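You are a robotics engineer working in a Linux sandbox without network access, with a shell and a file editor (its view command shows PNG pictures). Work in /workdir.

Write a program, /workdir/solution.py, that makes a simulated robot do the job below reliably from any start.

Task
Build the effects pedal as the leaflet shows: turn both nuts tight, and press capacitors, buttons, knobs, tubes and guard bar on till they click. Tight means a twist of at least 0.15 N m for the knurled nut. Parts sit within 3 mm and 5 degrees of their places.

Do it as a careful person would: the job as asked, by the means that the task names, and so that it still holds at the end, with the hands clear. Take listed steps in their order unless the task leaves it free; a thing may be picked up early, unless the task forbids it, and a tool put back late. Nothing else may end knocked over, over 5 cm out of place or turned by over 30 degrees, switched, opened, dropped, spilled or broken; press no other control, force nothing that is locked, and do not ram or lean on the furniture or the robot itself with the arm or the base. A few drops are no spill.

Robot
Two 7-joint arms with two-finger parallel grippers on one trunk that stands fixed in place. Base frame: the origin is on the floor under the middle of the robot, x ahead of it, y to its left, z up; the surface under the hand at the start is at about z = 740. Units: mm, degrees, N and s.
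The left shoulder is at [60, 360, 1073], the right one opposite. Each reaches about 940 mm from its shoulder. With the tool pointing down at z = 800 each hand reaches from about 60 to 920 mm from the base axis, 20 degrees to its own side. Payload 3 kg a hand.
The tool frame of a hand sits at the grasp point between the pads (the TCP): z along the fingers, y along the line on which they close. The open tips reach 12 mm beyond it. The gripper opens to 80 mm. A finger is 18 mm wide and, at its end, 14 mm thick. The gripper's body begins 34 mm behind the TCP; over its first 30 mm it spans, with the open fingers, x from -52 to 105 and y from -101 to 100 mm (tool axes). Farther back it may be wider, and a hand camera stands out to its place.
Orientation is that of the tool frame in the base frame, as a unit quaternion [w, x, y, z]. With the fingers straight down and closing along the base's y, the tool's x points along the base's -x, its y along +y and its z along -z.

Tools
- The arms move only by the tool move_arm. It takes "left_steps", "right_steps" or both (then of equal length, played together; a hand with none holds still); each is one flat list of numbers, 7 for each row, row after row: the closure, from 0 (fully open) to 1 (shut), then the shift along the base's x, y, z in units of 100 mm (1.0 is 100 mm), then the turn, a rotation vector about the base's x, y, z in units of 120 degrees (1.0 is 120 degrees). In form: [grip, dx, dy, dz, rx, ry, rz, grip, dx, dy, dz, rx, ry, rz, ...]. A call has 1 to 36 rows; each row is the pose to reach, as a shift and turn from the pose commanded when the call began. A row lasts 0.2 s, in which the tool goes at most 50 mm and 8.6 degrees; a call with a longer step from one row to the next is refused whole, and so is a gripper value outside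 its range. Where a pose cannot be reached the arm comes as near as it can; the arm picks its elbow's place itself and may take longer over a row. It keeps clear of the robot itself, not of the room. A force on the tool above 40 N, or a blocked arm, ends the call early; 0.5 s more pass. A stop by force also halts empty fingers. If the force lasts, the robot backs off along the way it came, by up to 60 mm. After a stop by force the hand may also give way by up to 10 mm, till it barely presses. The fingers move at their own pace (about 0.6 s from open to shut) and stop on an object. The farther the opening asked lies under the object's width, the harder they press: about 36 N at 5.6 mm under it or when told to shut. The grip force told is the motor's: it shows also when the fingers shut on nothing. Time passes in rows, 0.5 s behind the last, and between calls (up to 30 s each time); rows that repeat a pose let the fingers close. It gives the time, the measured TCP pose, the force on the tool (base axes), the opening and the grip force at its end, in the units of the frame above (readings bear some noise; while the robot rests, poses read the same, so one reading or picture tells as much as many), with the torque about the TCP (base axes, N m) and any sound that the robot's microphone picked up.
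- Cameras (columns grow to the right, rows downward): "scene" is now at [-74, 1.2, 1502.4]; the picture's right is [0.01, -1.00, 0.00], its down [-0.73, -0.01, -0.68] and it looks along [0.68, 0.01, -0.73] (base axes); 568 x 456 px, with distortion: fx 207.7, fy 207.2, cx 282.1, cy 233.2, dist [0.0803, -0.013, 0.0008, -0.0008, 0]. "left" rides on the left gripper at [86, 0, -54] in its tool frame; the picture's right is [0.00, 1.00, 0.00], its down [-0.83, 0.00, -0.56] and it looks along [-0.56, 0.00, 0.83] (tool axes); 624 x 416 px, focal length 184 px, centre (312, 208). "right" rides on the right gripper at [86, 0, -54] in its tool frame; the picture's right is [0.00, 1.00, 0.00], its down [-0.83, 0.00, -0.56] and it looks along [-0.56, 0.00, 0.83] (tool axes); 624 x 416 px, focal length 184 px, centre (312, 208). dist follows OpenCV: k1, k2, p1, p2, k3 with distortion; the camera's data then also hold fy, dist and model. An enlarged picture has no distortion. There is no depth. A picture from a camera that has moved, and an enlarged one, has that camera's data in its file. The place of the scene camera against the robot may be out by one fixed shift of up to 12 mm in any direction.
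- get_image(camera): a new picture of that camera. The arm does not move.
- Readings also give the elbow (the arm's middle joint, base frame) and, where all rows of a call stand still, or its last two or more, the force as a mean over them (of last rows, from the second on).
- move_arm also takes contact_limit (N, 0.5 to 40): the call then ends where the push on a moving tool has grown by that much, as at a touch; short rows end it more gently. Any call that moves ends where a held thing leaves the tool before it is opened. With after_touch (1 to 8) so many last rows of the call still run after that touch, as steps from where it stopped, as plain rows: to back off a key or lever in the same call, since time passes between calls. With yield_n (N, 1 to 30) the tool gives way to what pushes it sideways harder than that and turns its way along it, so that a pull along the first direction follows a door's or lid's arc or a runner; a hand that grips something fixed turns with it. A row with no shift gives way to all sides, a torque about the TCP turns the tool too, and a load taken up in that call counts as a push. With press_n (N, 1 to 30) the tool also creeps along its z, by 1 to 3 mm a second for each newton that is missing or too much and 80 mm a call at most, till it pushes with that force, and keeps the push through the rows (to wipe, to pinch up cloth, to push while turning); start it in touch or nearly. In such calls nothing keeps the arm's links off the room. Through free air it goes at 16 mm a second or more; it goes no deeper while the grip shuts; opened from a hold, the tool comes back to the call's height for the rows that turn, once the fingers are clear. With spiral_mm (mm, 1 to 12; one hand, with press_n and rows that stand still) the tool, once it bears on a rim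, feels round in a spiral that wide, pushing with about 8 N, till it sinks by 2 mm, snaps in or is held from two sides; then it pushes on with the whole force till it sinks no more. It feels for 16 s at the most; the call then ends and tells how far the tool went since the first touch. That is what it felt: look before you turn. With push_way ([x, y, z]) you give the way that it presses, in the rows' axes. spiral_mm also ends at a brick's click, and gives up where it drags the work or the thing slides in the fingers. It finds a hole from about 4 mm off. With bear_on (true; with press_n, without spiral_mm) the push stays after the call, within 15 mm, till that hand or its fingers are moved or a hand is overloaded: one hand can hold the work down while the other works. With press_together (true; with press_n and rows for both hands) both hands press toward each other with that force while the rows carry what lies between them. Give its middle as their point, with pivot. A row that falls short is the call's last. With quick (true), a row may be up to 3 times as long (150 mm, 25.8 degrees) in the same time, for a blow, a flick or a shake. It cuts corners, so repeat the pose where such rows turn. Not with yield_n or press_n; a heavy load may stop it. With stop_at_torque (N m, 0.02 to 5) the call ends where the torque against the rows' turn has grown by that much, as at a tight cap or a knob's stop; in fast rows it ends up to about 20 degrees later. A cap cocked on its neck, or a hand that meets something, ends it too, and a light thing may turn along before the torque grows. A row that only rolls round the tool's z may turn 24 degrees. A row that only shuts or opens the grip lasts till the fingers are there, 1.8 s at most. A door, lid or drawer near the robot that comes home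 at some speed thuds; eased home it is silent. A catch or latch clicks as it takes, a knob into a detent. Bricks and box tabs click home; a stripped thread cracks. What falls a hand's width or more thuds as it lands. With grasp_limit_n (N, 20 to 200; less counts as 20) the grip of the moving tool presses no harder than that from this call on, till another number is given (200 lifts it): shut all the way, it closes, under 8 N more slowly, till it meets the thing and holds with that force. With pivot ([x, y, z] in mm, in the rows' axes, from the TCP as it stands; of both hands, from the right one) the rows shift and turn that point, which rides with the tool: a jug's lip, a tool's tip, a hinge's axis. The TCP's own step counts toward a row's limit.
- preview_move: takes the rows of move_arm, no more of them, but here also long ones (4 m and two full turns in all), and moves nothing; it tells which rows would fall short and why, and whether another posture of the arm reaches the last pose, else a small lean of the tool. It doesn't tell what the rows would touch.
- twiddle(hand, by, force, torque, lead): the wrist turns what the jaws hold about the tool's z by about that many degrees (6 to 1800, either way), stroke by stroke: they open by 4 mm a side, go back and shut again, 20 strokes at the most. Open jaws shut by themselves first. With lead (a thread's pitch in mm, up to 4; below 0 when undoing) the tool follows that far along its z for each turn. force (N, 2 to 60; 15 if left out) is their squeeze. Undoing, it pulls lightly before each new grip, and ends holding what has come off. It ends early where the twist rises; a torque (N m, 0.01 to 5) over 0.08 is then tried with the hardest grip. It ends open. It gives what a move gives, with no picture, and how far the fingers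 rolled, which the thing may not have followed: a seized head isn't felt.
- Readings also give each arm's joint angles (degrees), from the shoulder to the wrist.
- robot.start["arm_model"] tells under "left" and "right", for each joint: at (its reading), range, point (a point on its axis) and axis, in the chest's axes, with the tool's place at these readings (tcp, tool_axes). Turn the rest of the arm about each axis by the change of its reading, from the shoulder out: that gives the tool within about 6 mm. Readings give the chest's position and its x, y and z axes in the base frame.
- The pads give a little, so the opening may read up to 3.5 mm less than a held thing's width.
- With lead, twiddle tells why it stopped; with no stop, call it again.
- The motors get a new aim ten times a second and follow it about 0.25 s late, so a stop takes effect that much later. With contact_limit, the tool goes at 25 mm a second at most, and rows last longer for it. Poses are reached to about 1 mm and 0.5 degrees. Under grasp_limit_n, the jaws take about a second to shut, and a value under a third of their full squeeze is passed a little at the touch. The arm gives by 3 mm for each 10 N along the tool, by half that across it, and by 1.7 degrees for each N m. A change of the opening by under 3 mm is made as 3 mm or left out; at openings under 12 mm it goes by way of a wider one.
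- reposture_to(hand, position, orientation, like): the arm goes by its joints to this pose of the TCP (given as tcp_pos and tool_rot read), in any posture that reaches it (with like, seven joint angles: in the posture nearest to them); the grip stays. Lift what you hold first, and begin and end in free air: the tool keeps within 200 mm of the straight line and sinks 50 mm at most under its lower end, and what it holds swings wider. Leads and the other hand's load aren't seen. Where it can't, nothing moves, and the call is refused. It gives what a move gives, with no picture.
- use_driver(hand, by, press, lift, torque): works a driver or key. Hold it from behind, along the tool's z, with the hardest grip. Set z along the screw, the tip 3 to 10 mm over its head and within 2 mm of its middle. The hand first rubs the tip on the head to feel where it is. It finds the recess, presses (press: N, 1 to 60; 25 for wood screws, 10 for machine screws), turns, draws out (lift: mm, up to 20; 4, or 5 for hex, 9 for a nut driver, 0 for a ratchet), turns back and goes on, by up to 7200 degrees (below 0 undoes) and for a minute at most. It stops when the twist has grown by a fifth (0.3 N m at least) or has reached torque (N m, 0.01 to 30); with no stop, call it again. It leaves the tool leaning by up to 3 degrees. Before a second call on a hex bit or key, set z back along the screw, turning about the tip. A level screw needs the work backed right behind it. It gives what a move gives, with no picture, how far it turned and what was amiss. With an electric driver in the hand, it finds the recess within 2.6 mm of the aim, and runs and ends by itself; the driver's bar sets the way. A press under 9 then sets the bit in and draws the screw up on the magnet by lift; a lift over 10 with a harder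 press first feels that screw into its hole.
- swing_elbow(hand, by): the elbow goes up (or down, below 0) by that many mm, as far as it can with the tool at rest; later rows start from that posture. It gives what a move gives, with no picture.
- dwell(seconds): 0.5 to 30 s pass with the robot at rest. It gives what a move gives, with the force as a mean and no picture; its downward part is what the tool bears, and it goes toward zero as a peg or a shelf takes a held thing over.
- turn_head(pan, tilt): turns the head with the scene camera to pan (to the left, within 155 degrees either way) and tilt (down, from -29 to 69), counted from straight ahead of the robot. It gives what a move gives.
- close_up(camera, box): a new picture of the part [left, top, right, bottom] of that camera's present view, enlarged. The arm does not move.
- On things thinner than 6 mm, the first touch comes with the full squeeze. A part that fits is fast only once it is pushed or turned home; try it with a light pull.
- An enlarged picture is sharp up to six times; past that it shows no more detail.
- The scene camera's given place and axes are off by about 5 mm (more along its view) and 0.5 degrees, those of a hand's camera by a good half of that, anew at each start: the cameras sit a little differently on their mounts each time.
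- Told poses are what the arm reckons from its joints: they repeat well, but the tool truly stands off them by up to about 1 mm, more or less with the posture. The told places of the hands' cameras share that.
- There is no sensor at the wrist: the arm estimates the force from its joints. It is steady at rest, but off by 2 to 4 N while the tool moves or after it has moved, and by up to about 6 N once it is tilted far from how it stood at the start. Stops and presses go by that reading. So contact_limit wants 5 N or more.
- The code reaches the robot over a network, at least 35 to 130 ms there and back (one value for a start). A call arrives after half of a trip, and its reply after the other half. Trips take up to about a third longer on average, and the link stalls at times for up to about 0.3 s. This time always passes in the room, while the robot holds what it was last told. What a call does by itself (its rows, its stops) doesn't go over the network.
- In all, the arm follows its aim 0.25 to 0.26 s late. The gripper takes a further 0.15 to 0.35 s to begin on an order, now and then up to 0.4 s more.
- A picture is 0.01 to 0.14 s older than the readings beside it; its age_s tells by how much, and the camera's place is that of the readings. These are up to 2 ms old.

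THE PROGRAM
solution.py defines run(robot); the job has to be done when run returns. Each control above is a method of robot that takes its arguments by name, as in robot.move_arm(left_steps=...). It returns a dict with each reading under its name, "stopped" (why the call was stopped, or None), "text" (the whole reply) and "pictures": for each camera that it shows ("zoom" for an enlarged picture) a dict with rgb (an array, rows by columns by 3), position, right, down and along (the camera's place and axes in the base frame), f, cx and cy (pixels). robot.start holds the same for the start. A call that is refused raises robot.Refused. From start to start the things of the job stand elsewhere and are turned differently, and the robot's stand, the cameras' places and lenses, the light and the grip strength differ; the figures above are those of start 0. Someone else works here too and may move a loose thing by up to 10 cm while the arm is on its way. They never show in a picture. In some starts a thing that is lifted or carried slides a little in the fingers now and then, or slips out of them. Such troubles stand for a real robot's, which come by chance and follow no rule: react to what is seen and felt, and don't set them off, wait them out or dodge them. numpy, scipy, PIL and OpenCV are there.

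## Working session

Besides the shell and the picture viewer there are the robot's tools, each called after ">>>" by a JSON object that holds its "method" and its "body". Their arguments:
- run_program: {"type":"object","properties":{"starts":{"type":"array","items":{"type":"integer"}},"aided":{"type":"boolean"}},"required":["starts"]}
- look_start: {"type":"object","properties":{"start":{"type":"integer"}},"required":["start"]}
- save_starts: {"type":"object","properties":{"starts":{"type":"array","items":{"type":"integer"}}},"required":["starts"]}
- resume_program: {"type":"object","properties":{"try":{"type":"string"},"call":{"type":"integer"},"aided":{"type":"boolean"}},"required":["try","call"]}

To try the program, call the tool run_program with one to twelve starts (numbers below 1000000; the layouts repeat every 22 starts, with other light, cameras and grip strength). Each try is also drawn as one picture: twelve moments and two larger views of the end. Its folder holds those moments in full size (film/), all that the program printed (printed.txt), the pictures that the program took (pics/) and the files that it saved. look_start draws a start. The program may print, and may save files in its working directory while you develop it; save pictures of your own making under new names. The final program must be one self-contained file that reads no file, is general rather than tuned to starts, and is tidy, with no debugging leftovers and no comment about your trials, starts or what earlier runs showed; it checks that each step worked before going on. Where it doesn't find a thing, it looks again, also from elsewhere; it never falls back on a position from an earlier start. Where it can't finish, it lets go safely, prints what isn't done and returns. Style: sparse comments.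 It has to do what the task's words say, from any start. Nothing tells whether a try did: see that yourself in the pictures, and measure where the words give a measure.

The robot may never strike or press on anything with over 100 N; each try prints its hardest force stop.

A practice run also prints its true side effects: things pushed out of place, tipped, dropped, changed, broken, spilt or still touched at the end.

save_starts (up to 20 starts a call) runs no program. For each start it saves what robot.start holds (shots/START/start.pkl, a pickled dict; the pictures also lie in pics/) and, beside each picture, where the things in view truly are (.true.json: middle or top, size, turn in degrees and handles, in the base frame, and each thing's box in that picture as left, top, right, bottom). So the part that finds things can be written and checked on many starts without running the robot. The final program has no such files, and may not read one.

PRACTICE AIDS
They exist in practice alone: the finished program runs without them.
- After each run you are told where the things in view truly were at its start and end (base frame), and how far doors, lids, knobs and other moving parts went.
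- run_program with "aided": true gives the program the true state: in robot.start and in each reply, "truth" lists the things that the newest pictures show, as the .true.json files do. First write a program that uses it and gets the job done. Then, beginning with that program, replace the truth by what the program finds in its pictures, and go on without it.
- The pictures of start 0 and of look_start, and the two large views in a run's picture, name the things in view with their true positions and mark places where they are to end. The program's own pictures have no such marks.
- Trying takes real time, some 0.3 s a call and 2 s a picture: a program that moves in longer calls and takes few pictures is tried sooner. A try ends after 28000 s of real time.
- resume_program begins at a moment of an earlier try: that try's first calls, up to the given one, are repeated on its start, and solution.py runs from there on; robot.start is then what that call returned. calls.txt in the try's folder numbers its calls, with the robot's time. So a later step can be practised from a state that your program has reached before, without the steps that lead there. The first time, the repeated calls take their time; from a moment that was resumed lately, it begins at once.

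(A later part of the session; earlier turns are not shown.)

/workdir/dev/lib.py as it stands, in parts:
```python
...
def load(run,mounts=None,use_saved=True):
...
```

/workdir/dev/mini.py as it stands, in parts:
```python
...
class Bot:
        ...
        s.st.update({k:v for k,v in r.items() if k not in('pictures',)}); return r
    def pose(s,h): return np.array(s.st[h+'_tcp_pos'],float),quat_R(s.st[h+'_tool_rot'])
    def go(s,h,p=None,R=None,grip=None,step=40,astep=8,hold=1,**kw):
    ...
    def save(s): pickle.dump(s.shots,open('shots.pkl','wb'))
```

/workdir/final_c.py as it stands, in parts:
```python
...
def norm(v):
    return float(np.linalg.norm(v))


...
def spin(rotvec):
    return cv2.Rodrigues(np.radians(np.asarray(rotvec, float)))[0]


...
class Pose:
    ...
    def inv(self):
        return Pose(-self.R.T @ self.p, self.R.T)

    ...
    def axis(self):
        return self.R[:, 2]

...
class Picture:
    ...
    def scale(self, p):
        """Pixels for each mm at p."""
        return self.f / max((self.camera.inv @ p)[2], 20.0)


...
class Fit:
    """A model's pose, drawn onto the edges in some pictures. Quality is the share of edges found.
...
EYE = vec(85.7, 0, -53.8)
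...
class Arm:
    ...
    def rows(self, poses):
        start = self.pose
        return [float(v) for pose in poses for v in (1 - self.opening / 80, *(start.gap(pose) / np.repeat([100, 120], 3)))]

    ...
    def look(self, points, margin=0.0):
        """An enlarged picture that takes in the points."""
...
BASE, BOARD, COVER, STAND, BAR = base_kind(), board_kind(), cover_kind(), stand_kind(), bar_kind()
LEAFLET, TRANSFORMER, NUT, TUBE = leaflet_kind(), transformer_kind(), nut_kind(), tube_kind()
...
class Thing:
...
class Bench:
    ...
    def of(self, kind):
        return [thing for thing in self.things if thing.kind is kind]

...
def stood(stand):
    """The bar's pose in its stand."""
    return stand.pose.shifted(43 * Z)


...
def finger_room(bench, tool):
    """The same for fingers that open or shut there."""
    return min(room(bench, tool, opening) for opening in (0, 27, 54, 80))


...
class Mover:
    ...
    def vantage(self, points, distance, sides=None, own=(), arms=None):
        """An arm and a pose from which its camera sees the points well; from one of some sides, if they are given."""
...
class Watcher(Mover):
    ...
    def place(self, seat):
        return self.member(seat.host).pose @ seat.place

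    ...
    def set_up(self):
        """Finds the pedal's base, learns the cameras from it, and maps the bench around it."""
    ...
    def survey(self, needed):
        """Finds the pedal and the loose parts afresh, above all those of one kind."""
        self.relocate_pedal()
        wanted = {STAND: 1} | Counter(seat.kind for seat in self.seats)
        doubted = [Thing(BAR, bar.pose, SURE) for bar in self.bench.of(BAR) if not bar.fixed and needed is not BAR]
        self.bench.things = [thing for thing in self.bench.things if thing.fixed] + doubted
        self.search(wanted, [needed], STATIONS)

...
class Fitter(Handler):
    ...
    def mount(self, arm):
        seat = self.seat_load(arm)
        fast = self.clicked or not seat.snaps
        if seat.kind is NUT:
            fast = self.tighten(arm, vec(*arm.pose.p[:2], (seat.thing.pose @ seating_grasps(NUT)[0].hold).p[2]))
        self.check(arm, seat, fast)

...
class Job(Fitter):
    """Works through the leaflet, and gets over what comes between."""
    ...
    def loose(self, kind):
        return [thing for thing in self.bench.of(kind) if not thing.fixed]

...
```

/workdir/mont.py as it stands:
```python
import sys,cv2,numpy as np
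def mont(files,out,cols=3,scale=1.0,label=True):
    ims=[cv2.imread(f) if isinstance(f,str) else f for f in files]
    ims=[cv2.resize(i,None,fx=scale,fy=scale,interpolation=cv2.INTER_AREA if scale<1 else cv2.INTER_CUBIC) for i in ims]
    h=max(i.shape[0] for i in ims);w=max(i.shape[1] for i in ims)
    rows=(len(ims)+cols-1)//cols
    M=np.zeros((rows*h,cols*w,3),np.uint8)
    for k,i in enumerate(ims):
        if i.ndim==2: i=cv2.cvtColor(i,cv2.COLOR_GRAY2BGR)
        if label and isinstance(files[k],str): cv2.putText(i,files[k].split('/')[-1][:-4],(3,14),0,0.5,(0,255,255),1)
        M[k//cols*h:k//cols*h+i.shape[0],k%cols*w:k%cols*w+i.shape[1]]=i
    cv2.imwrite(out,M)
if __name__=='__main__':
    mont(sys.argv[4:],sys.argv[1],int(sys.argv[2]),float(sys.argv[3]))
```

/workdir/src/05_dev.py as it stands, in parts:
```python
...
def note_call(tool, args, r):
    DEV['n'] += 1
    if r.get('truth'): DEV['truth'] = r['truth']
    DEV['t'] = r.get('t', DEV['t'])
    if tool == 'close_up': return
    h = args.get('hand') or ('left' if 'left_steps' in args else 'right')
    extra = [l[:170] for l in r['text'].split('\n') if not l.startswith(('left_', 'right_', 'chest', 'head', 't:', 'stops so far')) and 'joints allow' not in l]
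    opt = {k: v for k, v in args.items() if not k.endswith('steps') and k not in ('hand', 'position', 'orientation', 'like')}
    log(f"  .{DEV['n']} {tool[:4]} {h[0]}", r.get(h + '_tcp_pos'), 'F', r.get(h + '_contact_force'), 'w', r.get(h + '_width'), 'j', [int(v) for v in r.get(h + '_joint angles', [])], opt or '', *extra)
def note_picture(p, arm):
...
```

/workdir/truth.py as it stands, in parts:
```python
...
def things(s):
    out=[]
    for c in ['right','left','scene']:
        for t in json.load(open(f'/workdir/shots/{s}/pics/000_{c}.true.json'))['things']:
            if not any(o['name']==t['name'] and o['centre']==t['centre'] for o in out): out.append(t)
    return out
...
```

```bash
cd /workdir && python - <<'E'
import glob,json
from PIL import Image, ImageDraw
fs=sorted(glob.glob('runs/035_start131/pics/*_zoom.png'))
calls=[int(l.split()[0]) for l in open('runs/035_start131/calls.txt') if 'close_up' in l]
print(len(fs),len(calls))
want=[324,326,328,338,341,342,343,344,352,354,364,367,368,373,374,379,380,385,386,390,397,399,401,404]
W,H=266,200
im=Image.new('RGB',(6*W,4*H))
for k,c in enumerate(want):
    f=fs[calls.index(c)]; j=json.load(open(f[:-3]+'json')); print(c,f[-12:],j['position'],j['along'],j['right'])
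    a=Image.open(f).convert('RGB'); a.thumbnail((W,H)); ImageDraw.Draw(a).text((3,3),str(c),fill='yellow')
    im.paste(a,((k%6)*W,(k//6)*H))
im.save('/tmp/m.png')
E
```

```text
260 260
324 366_zoom.png [622.9, -93.5, 925.8] [-0.0189, 0.5602, -0.8282] [-0.9995, -0.0325, 0.0007]
326 368_zoom.png [403.5, -380.3, 870.3] [0.4318, 0.3552, -0.8291] [-0.6395, 0.7688, -0.0036]
328 370_zoom.png [406.6, -389.3, 860.0] [0.3984, 0.4, -0.8254] [-0.7043, 0.7099, 0.004]
338 381_zoom.png [591.8, -164.0, 948.5] [0.2778, 0.4857, -0.8288] [-0.8656, 0.5008, 0.0033]
341 384_zoom.png [502.9, 110.5, 1113.7] [0.5633, 0.0017, -0.8262] [-0.0025, 1.0, 0.0004]
342 385_zoom.png [503.0, 110.5, 1113.6] [0.5636, 0.0015, -0.8261] [-0.0026, 1.0, 0.0001]
343 386_zoom.png [503.1, 110.5, 1113.4] [0.5635, 0.0016, -0.8261] [-0.0028, 1.0, 0.0]
344 387_zoom.png [503.2, 110.5, 1113.2] [0.5633, 0.0016, -0.8263] [-0.0029, 1.0, 0.0]
352 396_zoom.png [405.1, -385.1, 869.8] [0.4325, 0.3642, -0.8249] [-0.6441, 0.765, 0.0]
354 398_zoom.png [408.8, -393.8, 861.3] [0.3944, 0.3912, -0.8315] [-0.7019, 0.7123, 0.0022]
364 408_zoom.png [591.6, -163.9, 948.3] [0.277, 0.4888, -0.8272] [-0.8673, 0.4977, 0.0036]
367 411_zoom.png [503.0, 110.8, 1112.9] [0.5623, -0.0019, -0.8269] [0.0003, 1.0, -0.0021]
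368 412_zoom.png [503.0, 110.9, 1112.9] [0.5624, -0.002, -0.8269] [0.0002, 1.0, -0.0023]
373 417_zoom.png [502.0, -229.2, 1113.1] [0.5629, 0.0028, -0.8265] [-0.0029, 1.0, 0.0015]
374 418_zoom.png [502.0, -229.2, 1113.1] [0.5629, 0.0029, -0.8265] [-0.003, 1.0, 0.0015]
379 424_zoom.png [658.5, 170.0, 1063.7] [0.5601, 0.0076, -0.8284] [-0.0012, 1.0, 0.0084]
380 425_zoom.png [658.5, 170.0, 1063.7] [0.5602, 0.0077, -0.8284] [-0.0014, 1.0, 0.0083]
385 430_zoom.png [657.7, -288.9, 1062.7] [0.5592, -0.0021, -0.829] [0.0026, 1.0, -0.0008]
386 431_zoom.png [657.7, -288.9, 1062.7] [0.5594, -0.002, -0.8289] [0.0026, 1.0, -0.0007]
390 435_zoom.png [708.7, -373.2, 877.0] [0.2835, 0.488, -0.8255] [-0.8653, 0.5011, -0.001]
397 443_zoom.png [719.0, -374.1, 879.8] [0.2807, 0.4847, -0.8285] [-0.8651, 0.5016, 0.0003]
399 445_zoom.png [631.9, -178.5, 948.8] [0.0983, 0.5576, -0.8243] [-0.9848, 0.1734, -0.0001]
401 447_zoom.png [560.0, -221.1, 1039.4] [0.2813, 0.4894, -0.8254] [-0.8662, 0.4997, 0.0012]
404 450_zoom.png [503.7, 110.9, 1113.2] [0.562, 0.0012, -0.8271] [0.0, 1.0, 0.0015]
```

View /tmp/m.png

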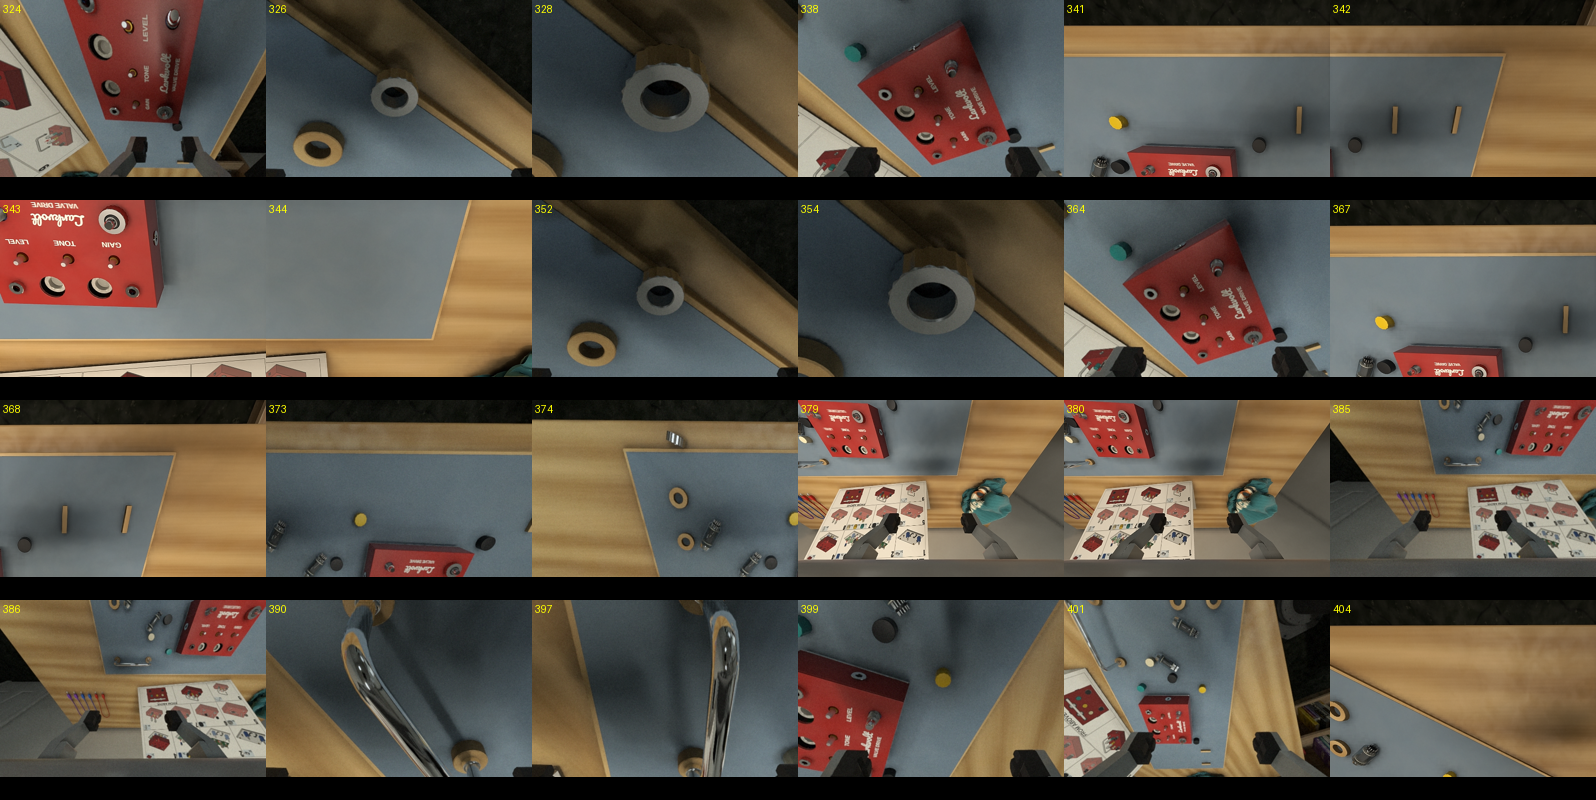

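```bash
cd /workdir && cat src/20_edges.py; sed -n 20,60p dev/lib.py
```

```text
# ---------------------------------------------------------------- pictures and edge models

# How the colour inside an edge differs from that outside it; ANY takes every contrast.
ANY, LIGHT, DARK = vec(0, 0, 0), unit(vec(1, 1, 1)), unit(vec(-1, -1, -1))
RED, GREEN, BLUE = unit(vec(2, -1, -1)), unit(vec(-1, 1.6, -0.6)), unit(vec(-1, 0, 1))
YELLOW, TEAL = unit(vec(1, 1, -2)), unit(vec(-2, 1, 1))


def like(tint, red, blue, width):
    return np.exp(-((tint[..., 0] - red) ** 2 + (tint[..., 1] - blue) ** 2) / width ** 2)


class Picture:
    def __init__(self, data, mount, tool, blinds):
        self.rgb = np.asarray(data["rgb"], np.float32)
        self.height, self.width = self.rgb.shape[:2]
        self.f, self.centre = float(data["f"]), vec(data["cx"], data["cy"]) - 0.5
        self.mount, self.tool, self.blinds = mount, tool, blinds
        self.soft = cv2.GaussianBlur(self.rgb, (0, 0), 0.8)

    @property
    def camera(self):
        return self.tool @ self.mount.pose

    def project(self, P):
        v = self.camera.inv @ P
        return self.centre + self.f * v[..., :2] / np.maximum(v[..., 2:], 1.0)

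    def shows(self, P, border=3):
        uv, eye = self.project(P), self.camera.p
        ok = (uv > border).all(-1) & (uv < vec(self.width, self.height) - 1 - border).all(-1)
        for pose, solids in self.blinds:
            ok &= ~hidden(pose.inv @ P, pose.inv @ eye, solids, -0.7)
        return ok

    def sample(self, uv, image=None):
        image = self.soft if image is None else image
        flat = np.asarray(uv, np.float32).reshape(-1, 2)
        grid = np.concatenate([flat, np.zeros((-len(flat) % 256 + 256, 2), np.float32)]).reshape(-1, 256, 2)
        out = cv2.remap(image, grid, None, cv2.INTER_LINEAR, borderMode=cv2.BORDER_REPLICATE)
        return out.reshape(-1, *image.shape[2:])[:len(flat)].reshape(uv.shape[:-1] + image.shape[2:])

    def colour(self, P):
        return self.sample(self.project(P))

    def light(self, P):
        return np.log(self.colour(P).mean(-1) + 4)

    @cached_property
    def tints(self):
        """Red and blue against green, and brightness against the surroundings, as logarithms."""
        logs = np.log(self.soft + 4)
        grey = cv2.resize(self.soft.mean(2), None, fx=0.25, fy=0.25, interpolation=cv2.INTER_AREA)
        around = cv2.resize(cv2.medianBlur(grey.astype(np.uint8), 31), (self.width, self.height))
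        return np.dstack([logs[..., 0] - logs[..., 1], logs[..., 2] - logs[..., 1],
                          np.log((self.soft.mean(2) + 4) / (around + np.float32(4)))])

    def tint(self, P):
        return self.sample(self.project(P), self.tints) - self.mount.cast

    @cached_property
    def greyness(self):
        """An image that is bright where this one is a neutral grey, in the light as in the shade."""
        grey = like(self.tints - self.mount.cast, 0.13, -0.125, 0.12).astype(np.float32)
        return np.dstack([200 + 100 * cv2.medianBlur(grey, 5)] * 3)

    def scale(self, p):
        """Pixels for each mm at p."""
        return self.f / max((self.camera.inv @ p)[2], 20.0)


class Mount:
    """Where a camera sits on its hand, and the tint in which it shows the mat."""

    def __init__(self, pose):
        self.pose, self.cast = pose, np.zeros(3)


def edge(P, along, outward, tone):
    return np.stack(np.broadcast_arrays(P, along, outward, tone), 1)


def moved(edges, pose):
    return np.concatenate([(pose @ edges[:, 0])[:, None], edges[:, 1:3] @ pose.R.T, edges[:, 3:]], 1)


def line(a, b, outward, tone, step=2.5):
    a, b = np.asarray(a, float), np.asarray(b, float)
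    n = max(2, int(norm(b - a) / step))
    return edge(a + np.outer((np.arange(n) + 0.5) / n, b - a), unit(b - a), outward, tone)


def rim(r, z, tone, at=(0, 0), n=24):
    t = (np.arange(n) + 0.5) * 2 * np.pi / n
    out = np.stack([np.cos(t), np.sin(t), 0 * t], 1)
    return edge(vec(*at, z) + r * out, np.cross(Z, out), out, tone)


def arc(r, z, eye, outward, tone):
    """The part of a rim that faces the eye."""
    e = rim(r, z, tone, n=32)
    e = e[e[:, 2] @ unit(eye * vec(1, 1, 0)) > 0.25]
    e[:, 2] = outward
    return e


def frame(x, y, z, tone, step=2.5, skip=1.0):
    sides = [line((v, y[0] + skip, z), (v, y[1] - skip, z), s * X, tone, step) for v, s in zip(x, (-1, 1))]
    sides += [line((x[0] + skip, v, z), (x[1] - skip, v, z), s * Y, tone, step) for v, s in zip(y, (-1, 1))]
    return np.concatenate(sides)


def limbs(post, eye, tone, step=1.5):
    """The two straight edges of a cylinder's silhouette."""
    d = eye[:2] - post.at
    if norm(d) < 1.2 * post.r:
        return np.zeros((0, 4, 3))
    half = np.degrees(np.arccos(post.r / norm(d)))
    sides = [heading(bearing(d) + s * half) for s in (-1, 1)]
    return np.concatenate([line(vec(*post.at, post.z[0]) + post.r * n, vec(*post.at, post.z[1]) + post.r * n,
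                                n, tone, step) for n in sides])


def post_outline(post, eye, tone, n=32):
    parts = [limbs(post, eye, tone)]
    for z, sign in zip(post.z, (-1, 1)):
        e = rim(post.r, z, tone, post.at, n)
        e = e[(((eye - e[:, 0]) * e[:, 2]).sum(1) > 0) != (sign * (eye[2] - z) > 0)]
        e[:, 2] += sign * Z
        parts.append(e)
    return np.concatenate(parts)


def box_outline(box, eye, tone, step=2.5, inner=None):
    parts, ends = [], (box.lo, box.hi)
    for k in range(3):
        i, j = (k + 1) % 3, (k + 2) % 3
        for si in (0, 1):
            for sj in (0, 1):
                a, b, out = box.lo.copy(), box.hi.copy(), np.zeros(3)
                a[i] = b[i] = ends[si][i]
                a[j] = b[j] = ends[sj][j]
                a[k], b[k], out[i], out[j] = a[k] + 1, b[k] - 1, 2 * si - 1, 2 * sj - 1
                facing = int(out[i] * (eye[i] - a[i]) > 0) + int(out[j] * (eye[j] - a[j]) > 0)
                if facing == 1 or (facing == 2 and inner is not None):
                    parts.append(line(a, b, out, tone if facing == 1 else inner, step))
    return np.concatenate(parts)


class Model:
    """A part: solids that take up room, and the edges that it shows to an eye. Those of chrome show in its greyness."""

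    def __init__(self, solids, edges, glass=False, chrome=False):
        self.solids, self.edges, self.chrome = solids, edges, chrome
        self.opaque = [] if glass else solids

    @cached_property
    def untoned(self):
        """The same shape, for backgrounds of any colour."""
        return Model(self.opaque, lambda eye: [e * vec(1, 1, 1, 0)[:, None] for e in self.edges(eye)])


class Trace:
    """The visible edges of a model at a pose in one picture."""

    def __init__(self, picture, model, pose):
        eye = pose.inv @ picture.camera.p
        e = np.concatenate(model.edges(eye))
        e = e[~hidden(e[:, 0], eye, model.opaque, 0.35)]
        self.expected = len(e)
        e = e[picture.shows(pose @ e[:, 0])]
        self.picture, self.P, self.tone = picture, e[:, 0], e[:, 3]
        self.image = picture.greyness if model.chrome else picture.soft
        self.uv = picture.project(pose @ self.P)
        self.along = unit(picture.project(pose @ (self.P + 0.1 * e[:, 1])) - self.uv)
        normal = self.along[:, ::-1] * vec(1, -1)
        outward = picture.project(pose @ (self.P + 0.1 * e[:, 2])) - self.uv
        self.normal = normal * np.where((normal * outward).sum(1) < 0, -1, 1)[:, None]

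    def contrast(self, reach):
        """The wanted contrast, and the plain one, at each pixel along each edge's normal."""
        s = np.arange(-reach - 3, reach + 4)
        uv = self.uv[:, None] + s[:, None] * self.normal[:, None]
        v = sum(self.picture.sample(uv + k * self.along[:, None], self.image) for k in (-1.5, 0, 1.5)) / 3
        step = v[:, 2:-4] - v[:, 4:-2]
        ratio = step / ((v[:, :-6] + v[:, 6:]) / 2 + 14)
        free = ~self.tone.any(1)
        wanted = np.where(free[:, None], np.linalg.norm(ratio, axis=2), (ratio * self.tone[:, None]).sum(2))
        return wanted, np.linalg.norm(step, axis=2)

    def match(self, reach, least=0.04):
        wanted, plain = self.contrast(reach + 2)
        s, rows = np.arange(-reach - 2, reach + 3), np.arange(len(wanted))
        merit = np.sqrt(np.maximum(wanted, 0)) * np.exp(-0.35 * (s / reach) ** 2)
        peak = (wanted[:, 2:-2] >= wanted[:, 1:-3]) & (wanted[:, 2:-2] >= wanted[:, 3:-1])
        k = 2 + np.argmax(merit[:, 2:-2] * peak, 1)
        self.weight = np.clip(wanted[rows, k] / least - 1, 0, 1) * peak[rows, k - 2]
        k = k + np.argmax([plain[rows, k + d] for d in (-1, 0, 1)], 0) - 1
        a, b, c = (plain[rows, k + d] for d in (-1, 0, 1))
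        offset = s[k] + np.clip(0.5 * (a - c) / np.minimum(a - 2 * b + c, -1e-6), -0.7, 0.7)
        self.found = self.uv + offset[:, None] * self.normal
        return self

    def misses(self, pose):
        return ((self.picture.project(pose @ self.P) - self.found) * self.normal).sum(1)


def solve(misses, weight, spread, start, width):
    """Robust least squares; spread is how far each unknown may stray from zero."""
    x = np.array(start, float)
    r = misses(x)
    J = np.stack([(misses(x + 0.01 * d) - r) / 0.01 for d in np.eye(len(x))], 1)
    step, prior = np.zeros(len(x)), 1 / np.asarray(spread, float) ** 2
    for k in range(8):
        w = weight / (1 + ((r + J @ step) / (width * max(1, 3 - k / 2))) ** 2) ** 2 / 4
        step = -np.linalg.solve(J.T @ (J * w[:, None]) + np.diag(prior), J.T @ (w * r) + prior * x)
    return x + step


class Fit:
    """A model's pose, drawn onto the edges in some pictures. Quality is the share of edges found.
    A held model's pose is in the tool's frame, and turns about the pads."""

    def __init__(self, model, pose, pictures, spread, reaches=(3, 1.5, 0.8, 0.5), held=False):
        def nudged(x):
            return Pose().nudged(x) @ pose if held else pose.nudged(x)

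        def placed(x, picture):
            return picture.tool @ nudged(x) if held else nudged(x)

        def misses(x):
            return np.concatenate([t.misses(placed(x, t.picture)) for t in traces])

        x, self.quality, self.seen = np.zeros(6), 0.0, 0.0
        for reach in reaches:
            traces = [Trace(p, model, placed(x, p)) for p in pictures]
            expected = max(t.expected for t in traces)
            traces = [t for t in traces if len(t.P) > 3]
            if not traces:
                break
            pixels = [max(2, round(reach * t.picture.scale(placed(x, t.picture).p))) for t in traces]
            weight = np.concatenate([t.match(n).weight for t, n in zip(traces, pixels)])
            x = solve(misses, weight, spread, x, max(1.0, np.mean(pixels) / 3))
            slack = np.concatenate([[max(1.5, 0.3 * n / reach)] * len(t.P) for t, n in zip(traces, pixels)])
            self.quality = float(np.mean(weight / (1 + (misses(x) / slack) ** 4)))
            self.seen = len(weight) / expected
        self.pose = nudged(x)


def level_shifts(radius, step):
    steps = step * np.arange(-int(radius / step), int(radius / step) + 1)
    shifts = grid(steps, steps, [0])
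    return shifts[np.linalg.norm(shifts, axis=1) <= radius + 0.1]


def sweep(model, poses, pictures, shifts, step):
    """The poses, each under the shift at which its edges show most clearly; the clearest first."""
    found = []
    for pose in poses:
        total, count, least = np.zeros(len(shifts)), 0, 1
        for picture in pictures:
            trace = Trace(picture, model, pose)
            stride = 1 + trace.expected // 120
            keep = slice(None, None, stride)
            P, tone = pose @ trace.P[keep], trace.tone[keep]
            count, least = count + len(P), max(least, 0.6 * trace.expected / stride)
            if len(P):
                uv = picture.project(P + shifts[:, None])
                across = max(1.2, 0.7 * step * picture.scale(pose.p)) * trace.normal[keep]
                inside, outside = picture.sample(uv - across, trace.image), picture.sample(uv + across, trace.image)
                ratio = (inside - outside) / ((inside + outside) / 2 + 14)
                wanted = np.where(tone.any(1), (ratio * tone).sum(2), 0.7 * np.linalg.norm(ratio, axis=2))
                total += np.tanh(np.maximum(wanted, -0.03) / 0.25).sum(1)
        found.append((total.max() / max(count, least), pose.shifted(shifts[total.argmax()])))
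    return [pose for _, pose in sorted(found, key=lambda f: -f[0])]
    im=cv2.remap(bgr(pic),pic.project(P).astype(np.float32),None,cv2.INTER_CUBIC)
    o=im.copy()
    for g in range(int(np.ceil(ru[0]/grid))*grid,int(ru[1])+1,grid):
        x=int(round((g-ru[0])/res)); cv2.line(o,(x,0),(x,im.shape[0]),(0,255,0),1); cv2.putText(im,str(g),(x+2,10),0,0.35,(0,255,255))
    for g in range(int(np.ceil(rv[0]/grid))*grid,int(rv[1])+1,grid):
        y=int(round((rv[1]-g)/res)); cv2.line(o,(0,y),(im.shape[1],y),(0,255,0),1); cv2.putText(im,str(g),(1,y-2),0,0.35,(0,255,255))
    return cv2.addWeighted(im,0.75,o,0.25,0)
def fitdims(dims,items,mounts,reaches=(4,2.5,1.5,1,0.6,0.5),fixed=()):
    """items: list of (pose,[pics]); fits dims, poses, mounts"""
    keys=[k for k in dims if k not in fixed]; dims=dict(dims); poses=[i[1] for i in items]
    nm=len(mounts); d0=dict(dims); base=[m.error for m in mounts]
    x=np.zeros(len(keys)+6*len(items)+6*nm)
    def un(x):
        d=dict(d0); d.update({k:d0[k]+v for k,v in zip(keys,x)}); o=len(keys)
        return d,[p.nudged(x[o+6*i:o+6*i+6]) for i,p in enumerate(poses)],[b.nudged(x[o+6*len(items)+6*i:][:6]) for i,b in enumerate(base)]
    for reach in reaches:
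        d,ps,ms=un(x)
        for m,e in zip(mounts,ms): m.error=e
        tr=[]
        for i,(make,_,pics,_) in enumerate(items):
            for p in pics:
                mod=make(d); t=Trace(p,mod,ps[i])
                if len(t.P)<4: continue
                t.match(max(2,round(reach*p.scale(ps[i].p))))
                eye=ps[i].inv@p.camera.p; E=np.concatenate(mod.edges(eye))[:,0]
                from scipy.spatial import cKDTree
                idx=cKDTree(E).query(t.P)[1]; D=[]
                for k in keys:
                    for h in (1e-3,-1e-3):
                        dd=dict(d); dd[k]+=h; E2=np.concatenate(make(dd).edges(eye))[:,0]
                        if E2.shape==E.shape: D.append((E2-E)[idx]/h); break
                    else: D.append(0*t.P)
                tr.append((i,t,t.P.copy(),np.array(D).reshape(len(keys),len(t.P),3)))
        x0=x.copy()
        def mis(x):
            _,ps,ms=un(x); out=[]
            for i,t,P,D in tr:
                t.P=P+np.tensordot((x-x0)[:len(keys)],D,1)
                e=ms[mounts.index(t.picture.mount)] if t.picture.mount in mounts else t.picture.mount.error
                out.append(t.misses(ps[i],t.picture.told@e))
            return np.concatenate(out)
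```

```bash
cd /workdir/dev && cat > replay.py <<'E'
from lib import *
import lib, json
from PIL import Image
class Replay:
    class Refused(Exception): pass
    def __init__(s,run,layout):
        s.start=pickle.load(open(f'/workdir/shots/{layout}/start.pkl','rb'))
        s.fs=sorted(glob.glob(f'/workdir/runs/{run}/pics/*_zoom.png')); s.calls=[int(l.split()[0]) for l in open(f'/workdir/runs/{run}/calls.txt') if 'close_up' in l]; s.k=0
        s.state=dict(s.start); s.mount={}
        for h in ('left','right'): s.mount[h]=s.pose(h).inv@s.cam(s.start['pictures'][h])
    def cam(s,j): return Pose(j['position'],Rotation.from_matrix(np.array([j[k] for k in('right','down','along')]).T).as_matrix())
    def pose(s,h):
        w,x,y,z=s.state[h+'_tool_rot']; return Pose(s.state[h+'_tcp_pos'],Rotation.from_quat([x,y,z,w]).as_matrix())
    def put(s,h,p):
        x,y,z,w=Rotation.from_matrix(p.R).as_quat(); s.state[h+'_tcp_pos']=list(p.p); s.state[h+'_tool_rot']=[w,x,y,z]
    def move_arm(s,left_steps=None,right_steps=None,**o):
        h='left' if left_steps else 'right'; r=np.array((left_steps or right_steps)[-7:]); p=s.pose(h)
        s.put(h,Pose(p.p+100*r[1:4],spin(120*r[4:])@p.R)); s.state[h+'_width']=80*(1-r[0])
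        return dict(s.state,stopped=None,text='')
    def close_up(s,camera,box):
        f=s.fs[s.k]; s.k+=1; j=json.load(open(f[:-3]+'json')); j['rgb']=np.array(Image.open(f).convert('RGB'))
        t=s.cam(j)@s.mount[camera].inv
        if norm(t.p-s.pose(camera).p)>8: print('  (diverged at call',s.calls[s.k-1],t.p,s.pose(camera).p,')')
        s.put(camera,t); return dict(s.state,stopped=None,text='',pictures={'zoom':j})
    def seek(s,call): s.k=s.calls.index(call)
lib.note_call=lambda *a:0
def _np(p,a): p.id=a.robot.calls[a.robot.k-1]
lib.note_picture=_np
def fitted(job,n):
    for seat in job.seats[:n]:
        old=job.loose(seat.kind)[0]; job.bench.things.remove(old)
        t=Thing(seat.kind,job.place(seat)); t.fixed=True; seat.thing,seat.done=t,True; job.bench.things.append(t)
def show(job):
    for t in job.bench.things: print('   ',t.kind.name,round(t.score,2),t.pose.p.round(),t.pose.axis.round(1),'fixed'*t.fixed)
E
cat > r1.py <<'E'
from replay import *
r=Replay('035_start131',21); job=Job(r); job.set_up(); show(job)
fitted(job,5); s=job.seats[6]; t=Thing(NUT,job.place(s)); t.fixed=True; s.thing,s.done=t,True; job.bench.things.append(t)
r.seek(364); job.survey(NUT); show(job); print('next',r.calls[r.k])
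nut=job.loose(NUT)[0]; arm,tool=job.vantage(nut.points,130+0.9*NUT.size,None,[nut]); print(arm.name,tool.p,tool@EYE,finger_room(job.bench,tool))
E
python r1.py
```

```text
find [(np.float64(0.95), array([658., -62., 749.])), (np.float64(0.14), array([ 592., -270.,  749.])), (np.float64(0.21), array([ 643., -172.,  749.])), (np.float64(0.23), array([586.,  42., 749.])), (np.float64(0.95), array([650., -60., 749.])), (np.float64(0.3), array([ 651., -164.,  749.])), (np.float64(0.12), array([716.,  63., 749.])), (np.float64(0.13), array([515., 215., 749.]))]
pads left 0.97 [-0.1 -0.2  1.9  0.1 -0.  -0. ]
level left 0.88 [655.6 -60.  748.1] [0.1 0.1 0. ]
pads right 0.99 [-3.3 -4.8  1.6  0.  -0.  -0. ]
level right 0.91 [653.2 -59.2 750. ] [0.  0.4 0. ]
stock guard 1.00 [ 738. -288.  792.] circu 0.82 [543. 204. 755.] trans 0.95 [775.  59. 760.] cover 0.96 [690. 185. 749.] tube 1.13 [ 628. -226.  759.] tube 1.05 [ 577. -292.  759.] butto 1.00 [ 628. -189.  756.] butto 1.00 [589.  68. 757.] yello 0.97 [ 551. -152.  757.] capac 0.81 [ 764. -343.  756.] teal  0.78 [ 709. -163.  758.] capac 0.78 [ 747. -197.  759.] nut 0.98 [ 475. -197.  754.] nut 0.95 [ 465. -328.  754.] cream 0.75 [ 666. -230.  757.]
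    base 0.95 [654. -60. 749.] [ 0. -0.  1.] fixed
    leaflet 0.94 [855. -58. 740.] [-0. -0.  1.] fixed
    stand 0.87 [ 738. -288.  749.] [ 0. -0.  1.] fixed
    guard bar 1.0 [ 738. -288.  792.] [ 0. -0.  1.] 
    circuit board 0.82 [543. 204. 755.] [-0.  -0.1  1. ] 
    transformer 0.95 [775.  59. 760.] [-0.  0.  1.] 
    cover 0.96 [690. 185. 749.] [0. 0. 1.] 
    tube 1.13 [ 628. -226.  759.] [ 0.8 -0.6 -0. ] 
    tube 1.05 [ 577. -292.  759.] [ 0.9 -0.5 -0. ] 
    button 1.0 [ 628. -189.  756.] [ 0. -0.  1.] 
    button 1.0 [589.  68. 757.] [-0. -0.  1.] 
    yellow knob 0.97 [ 551. -152.  757.] [-0.1 -0.2  1. ] 
    capacitor 0.81 [ 764. -343.  756.] [ 0.2  1.  -0. ] 
    teal knob 0.78 [ 709. -163.  758.] [-0.1 -0.   1. ] 
    capacitor 0.78 [ 747. -197.  759.] [0. 0. 1.] 
    nut 0.98 [ 475. -197.  754.] [ 0. -0.  1.] 
    nut 0.95 [ 465. -328.  754.] [-0. -0.  1.] 
    cream knob 0.75 [ 666. -230.  757.] [-0. -0.  1.] 
    obstacle 1.0 [ 524. -335.  749.] [0. 0. 1.] fixed
    obstacle 1.0 [551. 134. 749.] [0. 0. 1.] fixed
    obstacle 1.0 [ 587. -335.  749.] [0. 0. 1.] fixed
pedal [364] 0.75 1.0 [-1.8  3.7  0.4 -0.   0.  -2.4] z 0.36
stock guard 0.58 [ 738. -288.  792.]
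stock tube 1.14 [ 628. -226.  759.] tube 1.05 [ 578. -291.  759.] butto 1.00 [ 628. -189.  756.] butto 1.00 [589.  68. 757.] yello 0.97 [ 551. -152.  757.] teal  0.79 [ 709. -163.  758.] cream 0.80 [ 666. -230.  757.] nut 0.56 [ 454. -326.  752.] guard 0.58 [ 738. -288.  792.]
stock tube 1.14 [ 628. -226.  759.] tube 1.05 [ 578. -291.  759.] butto 1.00 [ 628. -189.  756.] butto 1.00 [589.  68. 757.] yello 0.97 [ 551. -152.  757.] teal  0.79 [ 709. -163.  758.] cream 0.80 [ 666. -230.  757.] nut 0.86 [ 751. -294.  761.] guard 0.79 [ 702. -325.  754.]
    base 0.95 [653. -56. 749.] [0. 0. 1.] fixed
    leaflet 0.94 [855. -58. 740.] [-0. -0.  1.] fixed
    stand 0.87 [ 738. -288.  749.] [ 0. -0.  1.] fixed
    obstacle 1.0 [ 524. -335.  749.] [0. 0. 1.] fixed
    obstacle 1.0 [551. 134. 749.] [0. 0. 1.] fixed
    obstacle 1.0 [ 587. -335.  749.] [0. 0. 1.] fixed
    circuit board 1.0 [679. -57. 768.] [0. 0. 1.] fixed
    transformer 1.0 [619. -55. 773.] [0. 0. 1.] fixed
    capacitor 1.0 [ 690. -111.  780.] [0. 0. 1.] fixed
    capacitor 1.0 [695.  -5. 780.] [0. 0. 1.] fixed
    cover 1.0 [653. -56. 756.] [0. 0. 1.] fixed
    nut 1.0 [619.  -2. 802.] [0. 0. 1.] fixed
    tube 1.14 [ 628. -226.  759.] [ 0.8 -0.6 -0. ] 
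    tube 1.05 [ 578. -291.  759.] [ 0.9 -0.5 -0. ] 
    button 1.0 [ 628. -189.  756.] [ 0. -0.  1.] 
    button 1.0 [589.  68. 757.] [-0. -0.  1.] 
    yellow knob 0.97 [ 551. -152.  757.] [-0.1 -0.2  1. ] 
    teal knob 0.79 [ 709. -163.  758.] [-0.1 -0.   1. ] 
    cream knob 0.8 [ 666. -230.  757.] [-0. -0.  1.] 
    nut 0.86 [ 751. -294.  761.] [1.  0.2 0. ] 
    guard bar 0.79 [ 702. -325.  754.] [ 0.1 -1.  -0. ] 
next 390
right [ 754.35 -291.28  823.34] [ 688.7  -346.36  877.14] 16.0
```

```bash
cd /workdir/dev && ls; grep -n "def load" -A25 lib.py | head -60; cat > r2.py <<'E'
from replay import *
import io,contextlib
for run in sys.argv[1:]:
    n=int(run.split('start')[1]); r=Replay(run,n%22); job=Job(r)
    with contextlib.redirect_stdout(io.StringIO()):
        DEV['log']=io.StringIO(); job.set_up()
    stand=job.bench.of(STAND)[0]; bar=Thing(BAR,stood(stand)); rows=[]
    last=len(r.fs)
    for k in range(4,last):
        j=json.load(open(r.fs[k][:-3]+'json')); cam=r.cam(j); v=cam.inv@bar.points; uv=np.array([j['cx'],j['cy']])+j['f']*v[:,:2]/v[:,2:]
        if (v[:,2]>20).all() and ((uv>0)&(uv<[624,416])).all(1).mean()>0.7:
            r.k=k; best_=None
            with contextlib.redirect_stdout(io.StringIO()): pic=job.rig.right.look(bar.points)
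            pic.blinds=[]
            f=Fit(BAR,stood(stand),[pic],(1,)*6); g=Fit(BAR,stood(stand),[pic],(3,3,1,1,1,1),(5,3,1.5,0.8))
            rows.append(f'{r.calls[k]}:{pic.scale(bar.pose.p):.1f}|{f.quality:.2f}/{g.quality:.2f}')
    print(run,r.calls[-1],*rows,flush=True)
E
python r2.py 035_start131 035_start124 035_start127 033_start112 033_start118 032_start101 035_start132 035_start126 033_start120
```

```text
b1.py
b10.py
b11.py
b2.py
b3.py
b4.py
b5.py
b6.py
b7.py
b8.py
b9.py
c1.py
c2.py
c3.py
c4.py
c5.py
c6.py
c7.py
chk1.py
e1.py
e2.py
e3.py
f1.py
f2.py
f3.py
f4.py
h1.py
h2.py
h3.py
ho.py
ins.py
j7.py
j7b.py
k1.py
k2.py
k3.py
k4.py
lib.py
lshow.py
m1.py
m2.py
m3.py
m4.py
meas.py
mini.py
mounts.pkl
mshow.py
n1.py
n2.py
p1.py
p2.py
p3.py
p4.py
p5.py
pshow.py
r1.py
r10.py
r11.py
r12.py
r2.py
r3.py
r4.py
r5.py
r6.py
r7.py
r8.py
r9.py
replay.py
s1.py
s2.py
s3.py
s4.py
s5.py
sc.py
sc2.py
scan.py
show.py
t.py
t1.py
t2.py
t5.py
t6.py
t7.py
t8.py
t9.py
tb.py
tb2.py
tm.py
tm2.py
tu1.py
tu2.py
tu3.py
tu4.py
v1.py
v2.py
v3.py
v4.py
x1.py
x_bar.py
x_flip.py
x_lie.py
x_lie2.py
x_nut_resume.py
x_weak.py
75:def load(run,mounts=None,use_saved=True):
76-    if not run.startswith('/'): run='/workdir/runs/'+run.replace('/','_start')
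77-    idx=pickle.load(open(run+'/index.pkl','rb')); files=sorted(glob.glob(run+'/pics/*_zoom.png'),key=lambda f:int(os.path.basename(f).split('_')[0]))
78-    class L:
79-        def __len__(s): return min(len(idx),len(files))
80-        def __getitem__(s,i):
81-            e=idx[i]; d=json.load(open(files[i][:-4]+'.json')); d['rgb']=cv2.imread(files[i])[...,::-1]; tool=Pose(*e['tool'])
82-            if 'cam' in e: m=Mount(Pose(*e['cam'])); m.cast=e['cast']
83-            else: m=Mount(tool.inv@Pose(d['position'],Rotation.from_matrix(np.array([d['right'],d['down'],d['along']]).T).as_matrix())@Pose(*e['mount']))
84-            p=Picture(d,m,tool,[(Pose(*a),hand_solids(w)) for a,w in e['arms']]); p.tag=e['tag']; p.hand=e['hand']; p.truth=e['truth']; p.id=i; p.e=e
85-            k=0 if e['hand']=='left' else 1; p.width_mm=e['arms'][k][1]
86-            p.load=e.get('loads',[0,0])[k]; p.load=p.load and (KINDS[p.load[0]],Pose(*p.load[1:]))
87-            return p
88-        def tagged(s,t,hand=None): return [s[i] for i in range(len(s)) if idx[i]['tag'].startswith(t) and hand in(None,idx[i]['hand'])]
89-    l=L(); l.idx=idx; return l
90-def bench_of(pic):
91-    e=pic.e; base=[t for t in e['things'] if t[0]=='base'][0]; b=Bench(vec(*base[1][:2],e['level'])); b.mat=Pose(b.middle+vec(-20,0,0)); b.half=vec(169,348.5); b.bare=b.inside(b.cells)>4
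92-    for n,p,R,f in e['things']: t=Thing(KINDS[n],Pose(p,R)); t.pose=t.pose.shifted(40*Z*(n=='guard bar' and R[2,2]>.9 and not f and p[2]<e['level']+10)); t.fixed=f; b.things.append(t)
93-    return b
94-DATA=[0,1,2,3,8,9,10,13,17,18]
95-def true_things(s):
96-    import truth; return truth.things(s%22)
97-def true_base(s): return np.array([t['centre'] for t in true_things(s) if 'base' in t['name']][0])-[0,0,34]
035_start131 720 19:0.5|0.09/0.12 25:2.1|0.48/0.47 26:0.5|0.44/0.58 350:2.1|0.43/0.42 376:2.1|0.46/0.45 385:0.7|0.25/0.30 386:0.7|0.29/0.45 388:1.7|0.49/0.48 401:1.3|0.03/0.09 413:2.1|0.07/0.09 422:0.7|0.05/0.07 423:0.7|0.05/0.07 425:1.8|0.03/0.04 441:2.1|0.07/0.12 450:0.7|0.05/0.05 451:0.7|0.06/0.06 453:1.7|0.03/0.04 471:2.1|0.19/0.22 480:0.7|0.12/0.13 481:0.7|0.11/0.14 483:1.8|0.06/0.10 517:2.1|0.01/0.04 526:0.7|0.02/0.02 527:0.7|0.02/0.02 529:1.8|0.00/0.01 583:2.1|0.04/0.05 599:2.1|0.04/0.06 615:2.1|0.04/0.05 624:0.7|0.00/0.00 625:0.7|0.00/0.00 627:1.7|0.00/0.00 637:1.1|0.02/0.04 663:2.1|0.04/0.05 672:0.7|0.00/0.00 673:0.7|0.00/0.00 675:1.7|0.00/0.00 685:1.1|0.03/0.04 711:2.1|0.04/0.05
035_start124 720 19:0.5|0.41/0.47 25:2.1|0.45/0.44 26:0.5|0.34/0.47 35:0.7|0.50/0.51 36:0.7|0.48/0.51 38:1.8|0.51/0.51 175:2.2|0.22/0.53 186:0.9|0.16/0.17 190:0.9|0.01/0.14 207:0.9|0.27/0.27 545:0.7|0.20/0.27 549:0.8|0.04/0.12 661:1.9|0.29/0.29 672:0.7|0.07/0.07 673:2.2|0.07/0.08 691:2.9|0.42/0.48 693:3.3|0.07/0.63
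035_start127 786 19:0.5|0.32/0.45 25:2.1|0.55/0.54 26:0.5|0.43/0.59 35:0.7|0.65/0.64 36:0.7|0.68/0.69 38:1.8|0.50/0.49 50:1.6|0.42/0.42 276:0.8|0.32/0.36 280:0.8|0.17/0.17 364:2.1|0.47/0.48 373:0.7|0.68/0.66 374:0.7|0.78/0.78 376:1.8|0.57/0.57 400:2.1|0.52/0.52 542:2.1|0.50/0.50 689:2.1|0.01/0.07 735:0.9|0.20/0.44 756:2.9|0.55/0.55 758:3.3|0.55/0.55
033_start112 798 19:0.5|0.25/0.32 25:2.1|0.42/0.42 26:0.5|0.40/0.44 95:2.2|0.29/0.35 143:2.1|0.31/0.37 156:0.9|0.06/0.27 160:0.9|0.18/0.18 182:0.8|0.27/0.28 315:2.1|0.44/0.43 628:1.7|0.24/0.29 639:0.7|0.05/0.05 640:1.9|0.14/0.14 642:1.8|0.15/0.14 725:3.3|0.50/0.50 727:3.3|0.54/0.54 750:2.1|0.00/0.20 770:0.9|0.01/0.02
033_start118 724 19:0.5|0.29/0.42 25:2.1|0.49/0.48 26:0.5|0.40/0.41 303:2.1|0.45/0.46 330:2.1|0.44/0.46 547:0.7|0.34/0.47 551:0.8|0.14/0.14 610:0.8|0.09/0.14 611:2.3|0.07/0.13 694:2.8|0.51/0.41 696:3.3|0.57/0.58
032_start101 877 19:0.5|0.30/0.48 25:2.1|0.45/0.47 26:0.5|0.37/0.54 29:0.9|0.20/0.20 35:0.8|0.57/0.58 36:0.8|0.55/0.55 38:2.0|0.43/0.43 805:3.4|0.49/0.44 807:3.3|0.48/0.47 829:2.1|0.10/0.28 831:4.6|0.03/0.08 833:3.7|0.14/0.14 835:4.6|0.04/0.07 837:3.8|0.15/0.14 839:4.7|0.04/0.08 841:3.8|0.14/0.13 843:4.7|0.03/0.07 845:3.8|0.14/0.13 847:4.7|0.04/0.07 849:3.8|0.14/0.13 851:4.7|0.04/0.05 853:3.8|0.03/0.13 855:4.6|0.04/0.06 857:3.8|0.15/0.14 859:4.7|0.04/0.08 861:3.8|0.14/0.13 863:4.7|0.04/0.06 865:3.8|0.14/0.14 867:4.7|0.03/0.05 869:3.8|0.14/0.14 871:4.6|0.04/0.07 873:3.8|0.14/0.14 875:4.7|0.04/0.06 877:3.8|0.14/0.13
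035_start132 788 19:0.5|0.34/0.35 25:2.1|0.47/0.48 26:0.5|0.44/0.46 35:0.7|0.54/0.55 36:0.7|0.49/0.48 38:1.8|0.53/0.53 229:2.1|0.49/0.49 584:2.1|0.43/0.45 729:1.8|0.09/0.47 741:1.9|0.02/0.03 759:3.3|0.44/0.39 761:3.2|0.60/0.58
035_start126 876 19:0.5|0.22/0.34 25:2.1|0.47/0.47 26:0.5|0.39/0.57 35:0.7|0.57/0.59 36:0.7|0.45/0.53 38:1.8|0.54/0.54 50:1.6|0.38/0.39 55:0.9|0.09/0.10 71:0.8|0.62/0.64 72:2.1|0.39/0.40 73:1.3|0.55/0.53 239:2.1|0.47/0.47 273:2.1|0.48/0.48 299:2.1|0.46/0.45 351:0.9|0.09/0.10 363:0.8|0.22/0.25 590:0.8|0.32/0.31 594:0.8|0.15/0.17 828:2.0|0.10/0.10 846:2.9|0.53/0.53 848:3.3|0.53/0.53
033_start120 861 19:0.5|0.33/0.34 25:2.1|0.51/0.51 26:0.5|0.43/0.53 166:2.9|0.42/0.41 168:3.2|0.53/0.53 251:0.7|0.10/0.14 255:0.8|0.04/0.05 312:0.7|0.16/0.17 578:0.7|0.12/0.12 582:0.8|0.03/0.02 709:0.7|0.04/0.21 716:0.8|0.12/0.13 748:1.7|0.00/0.00
```

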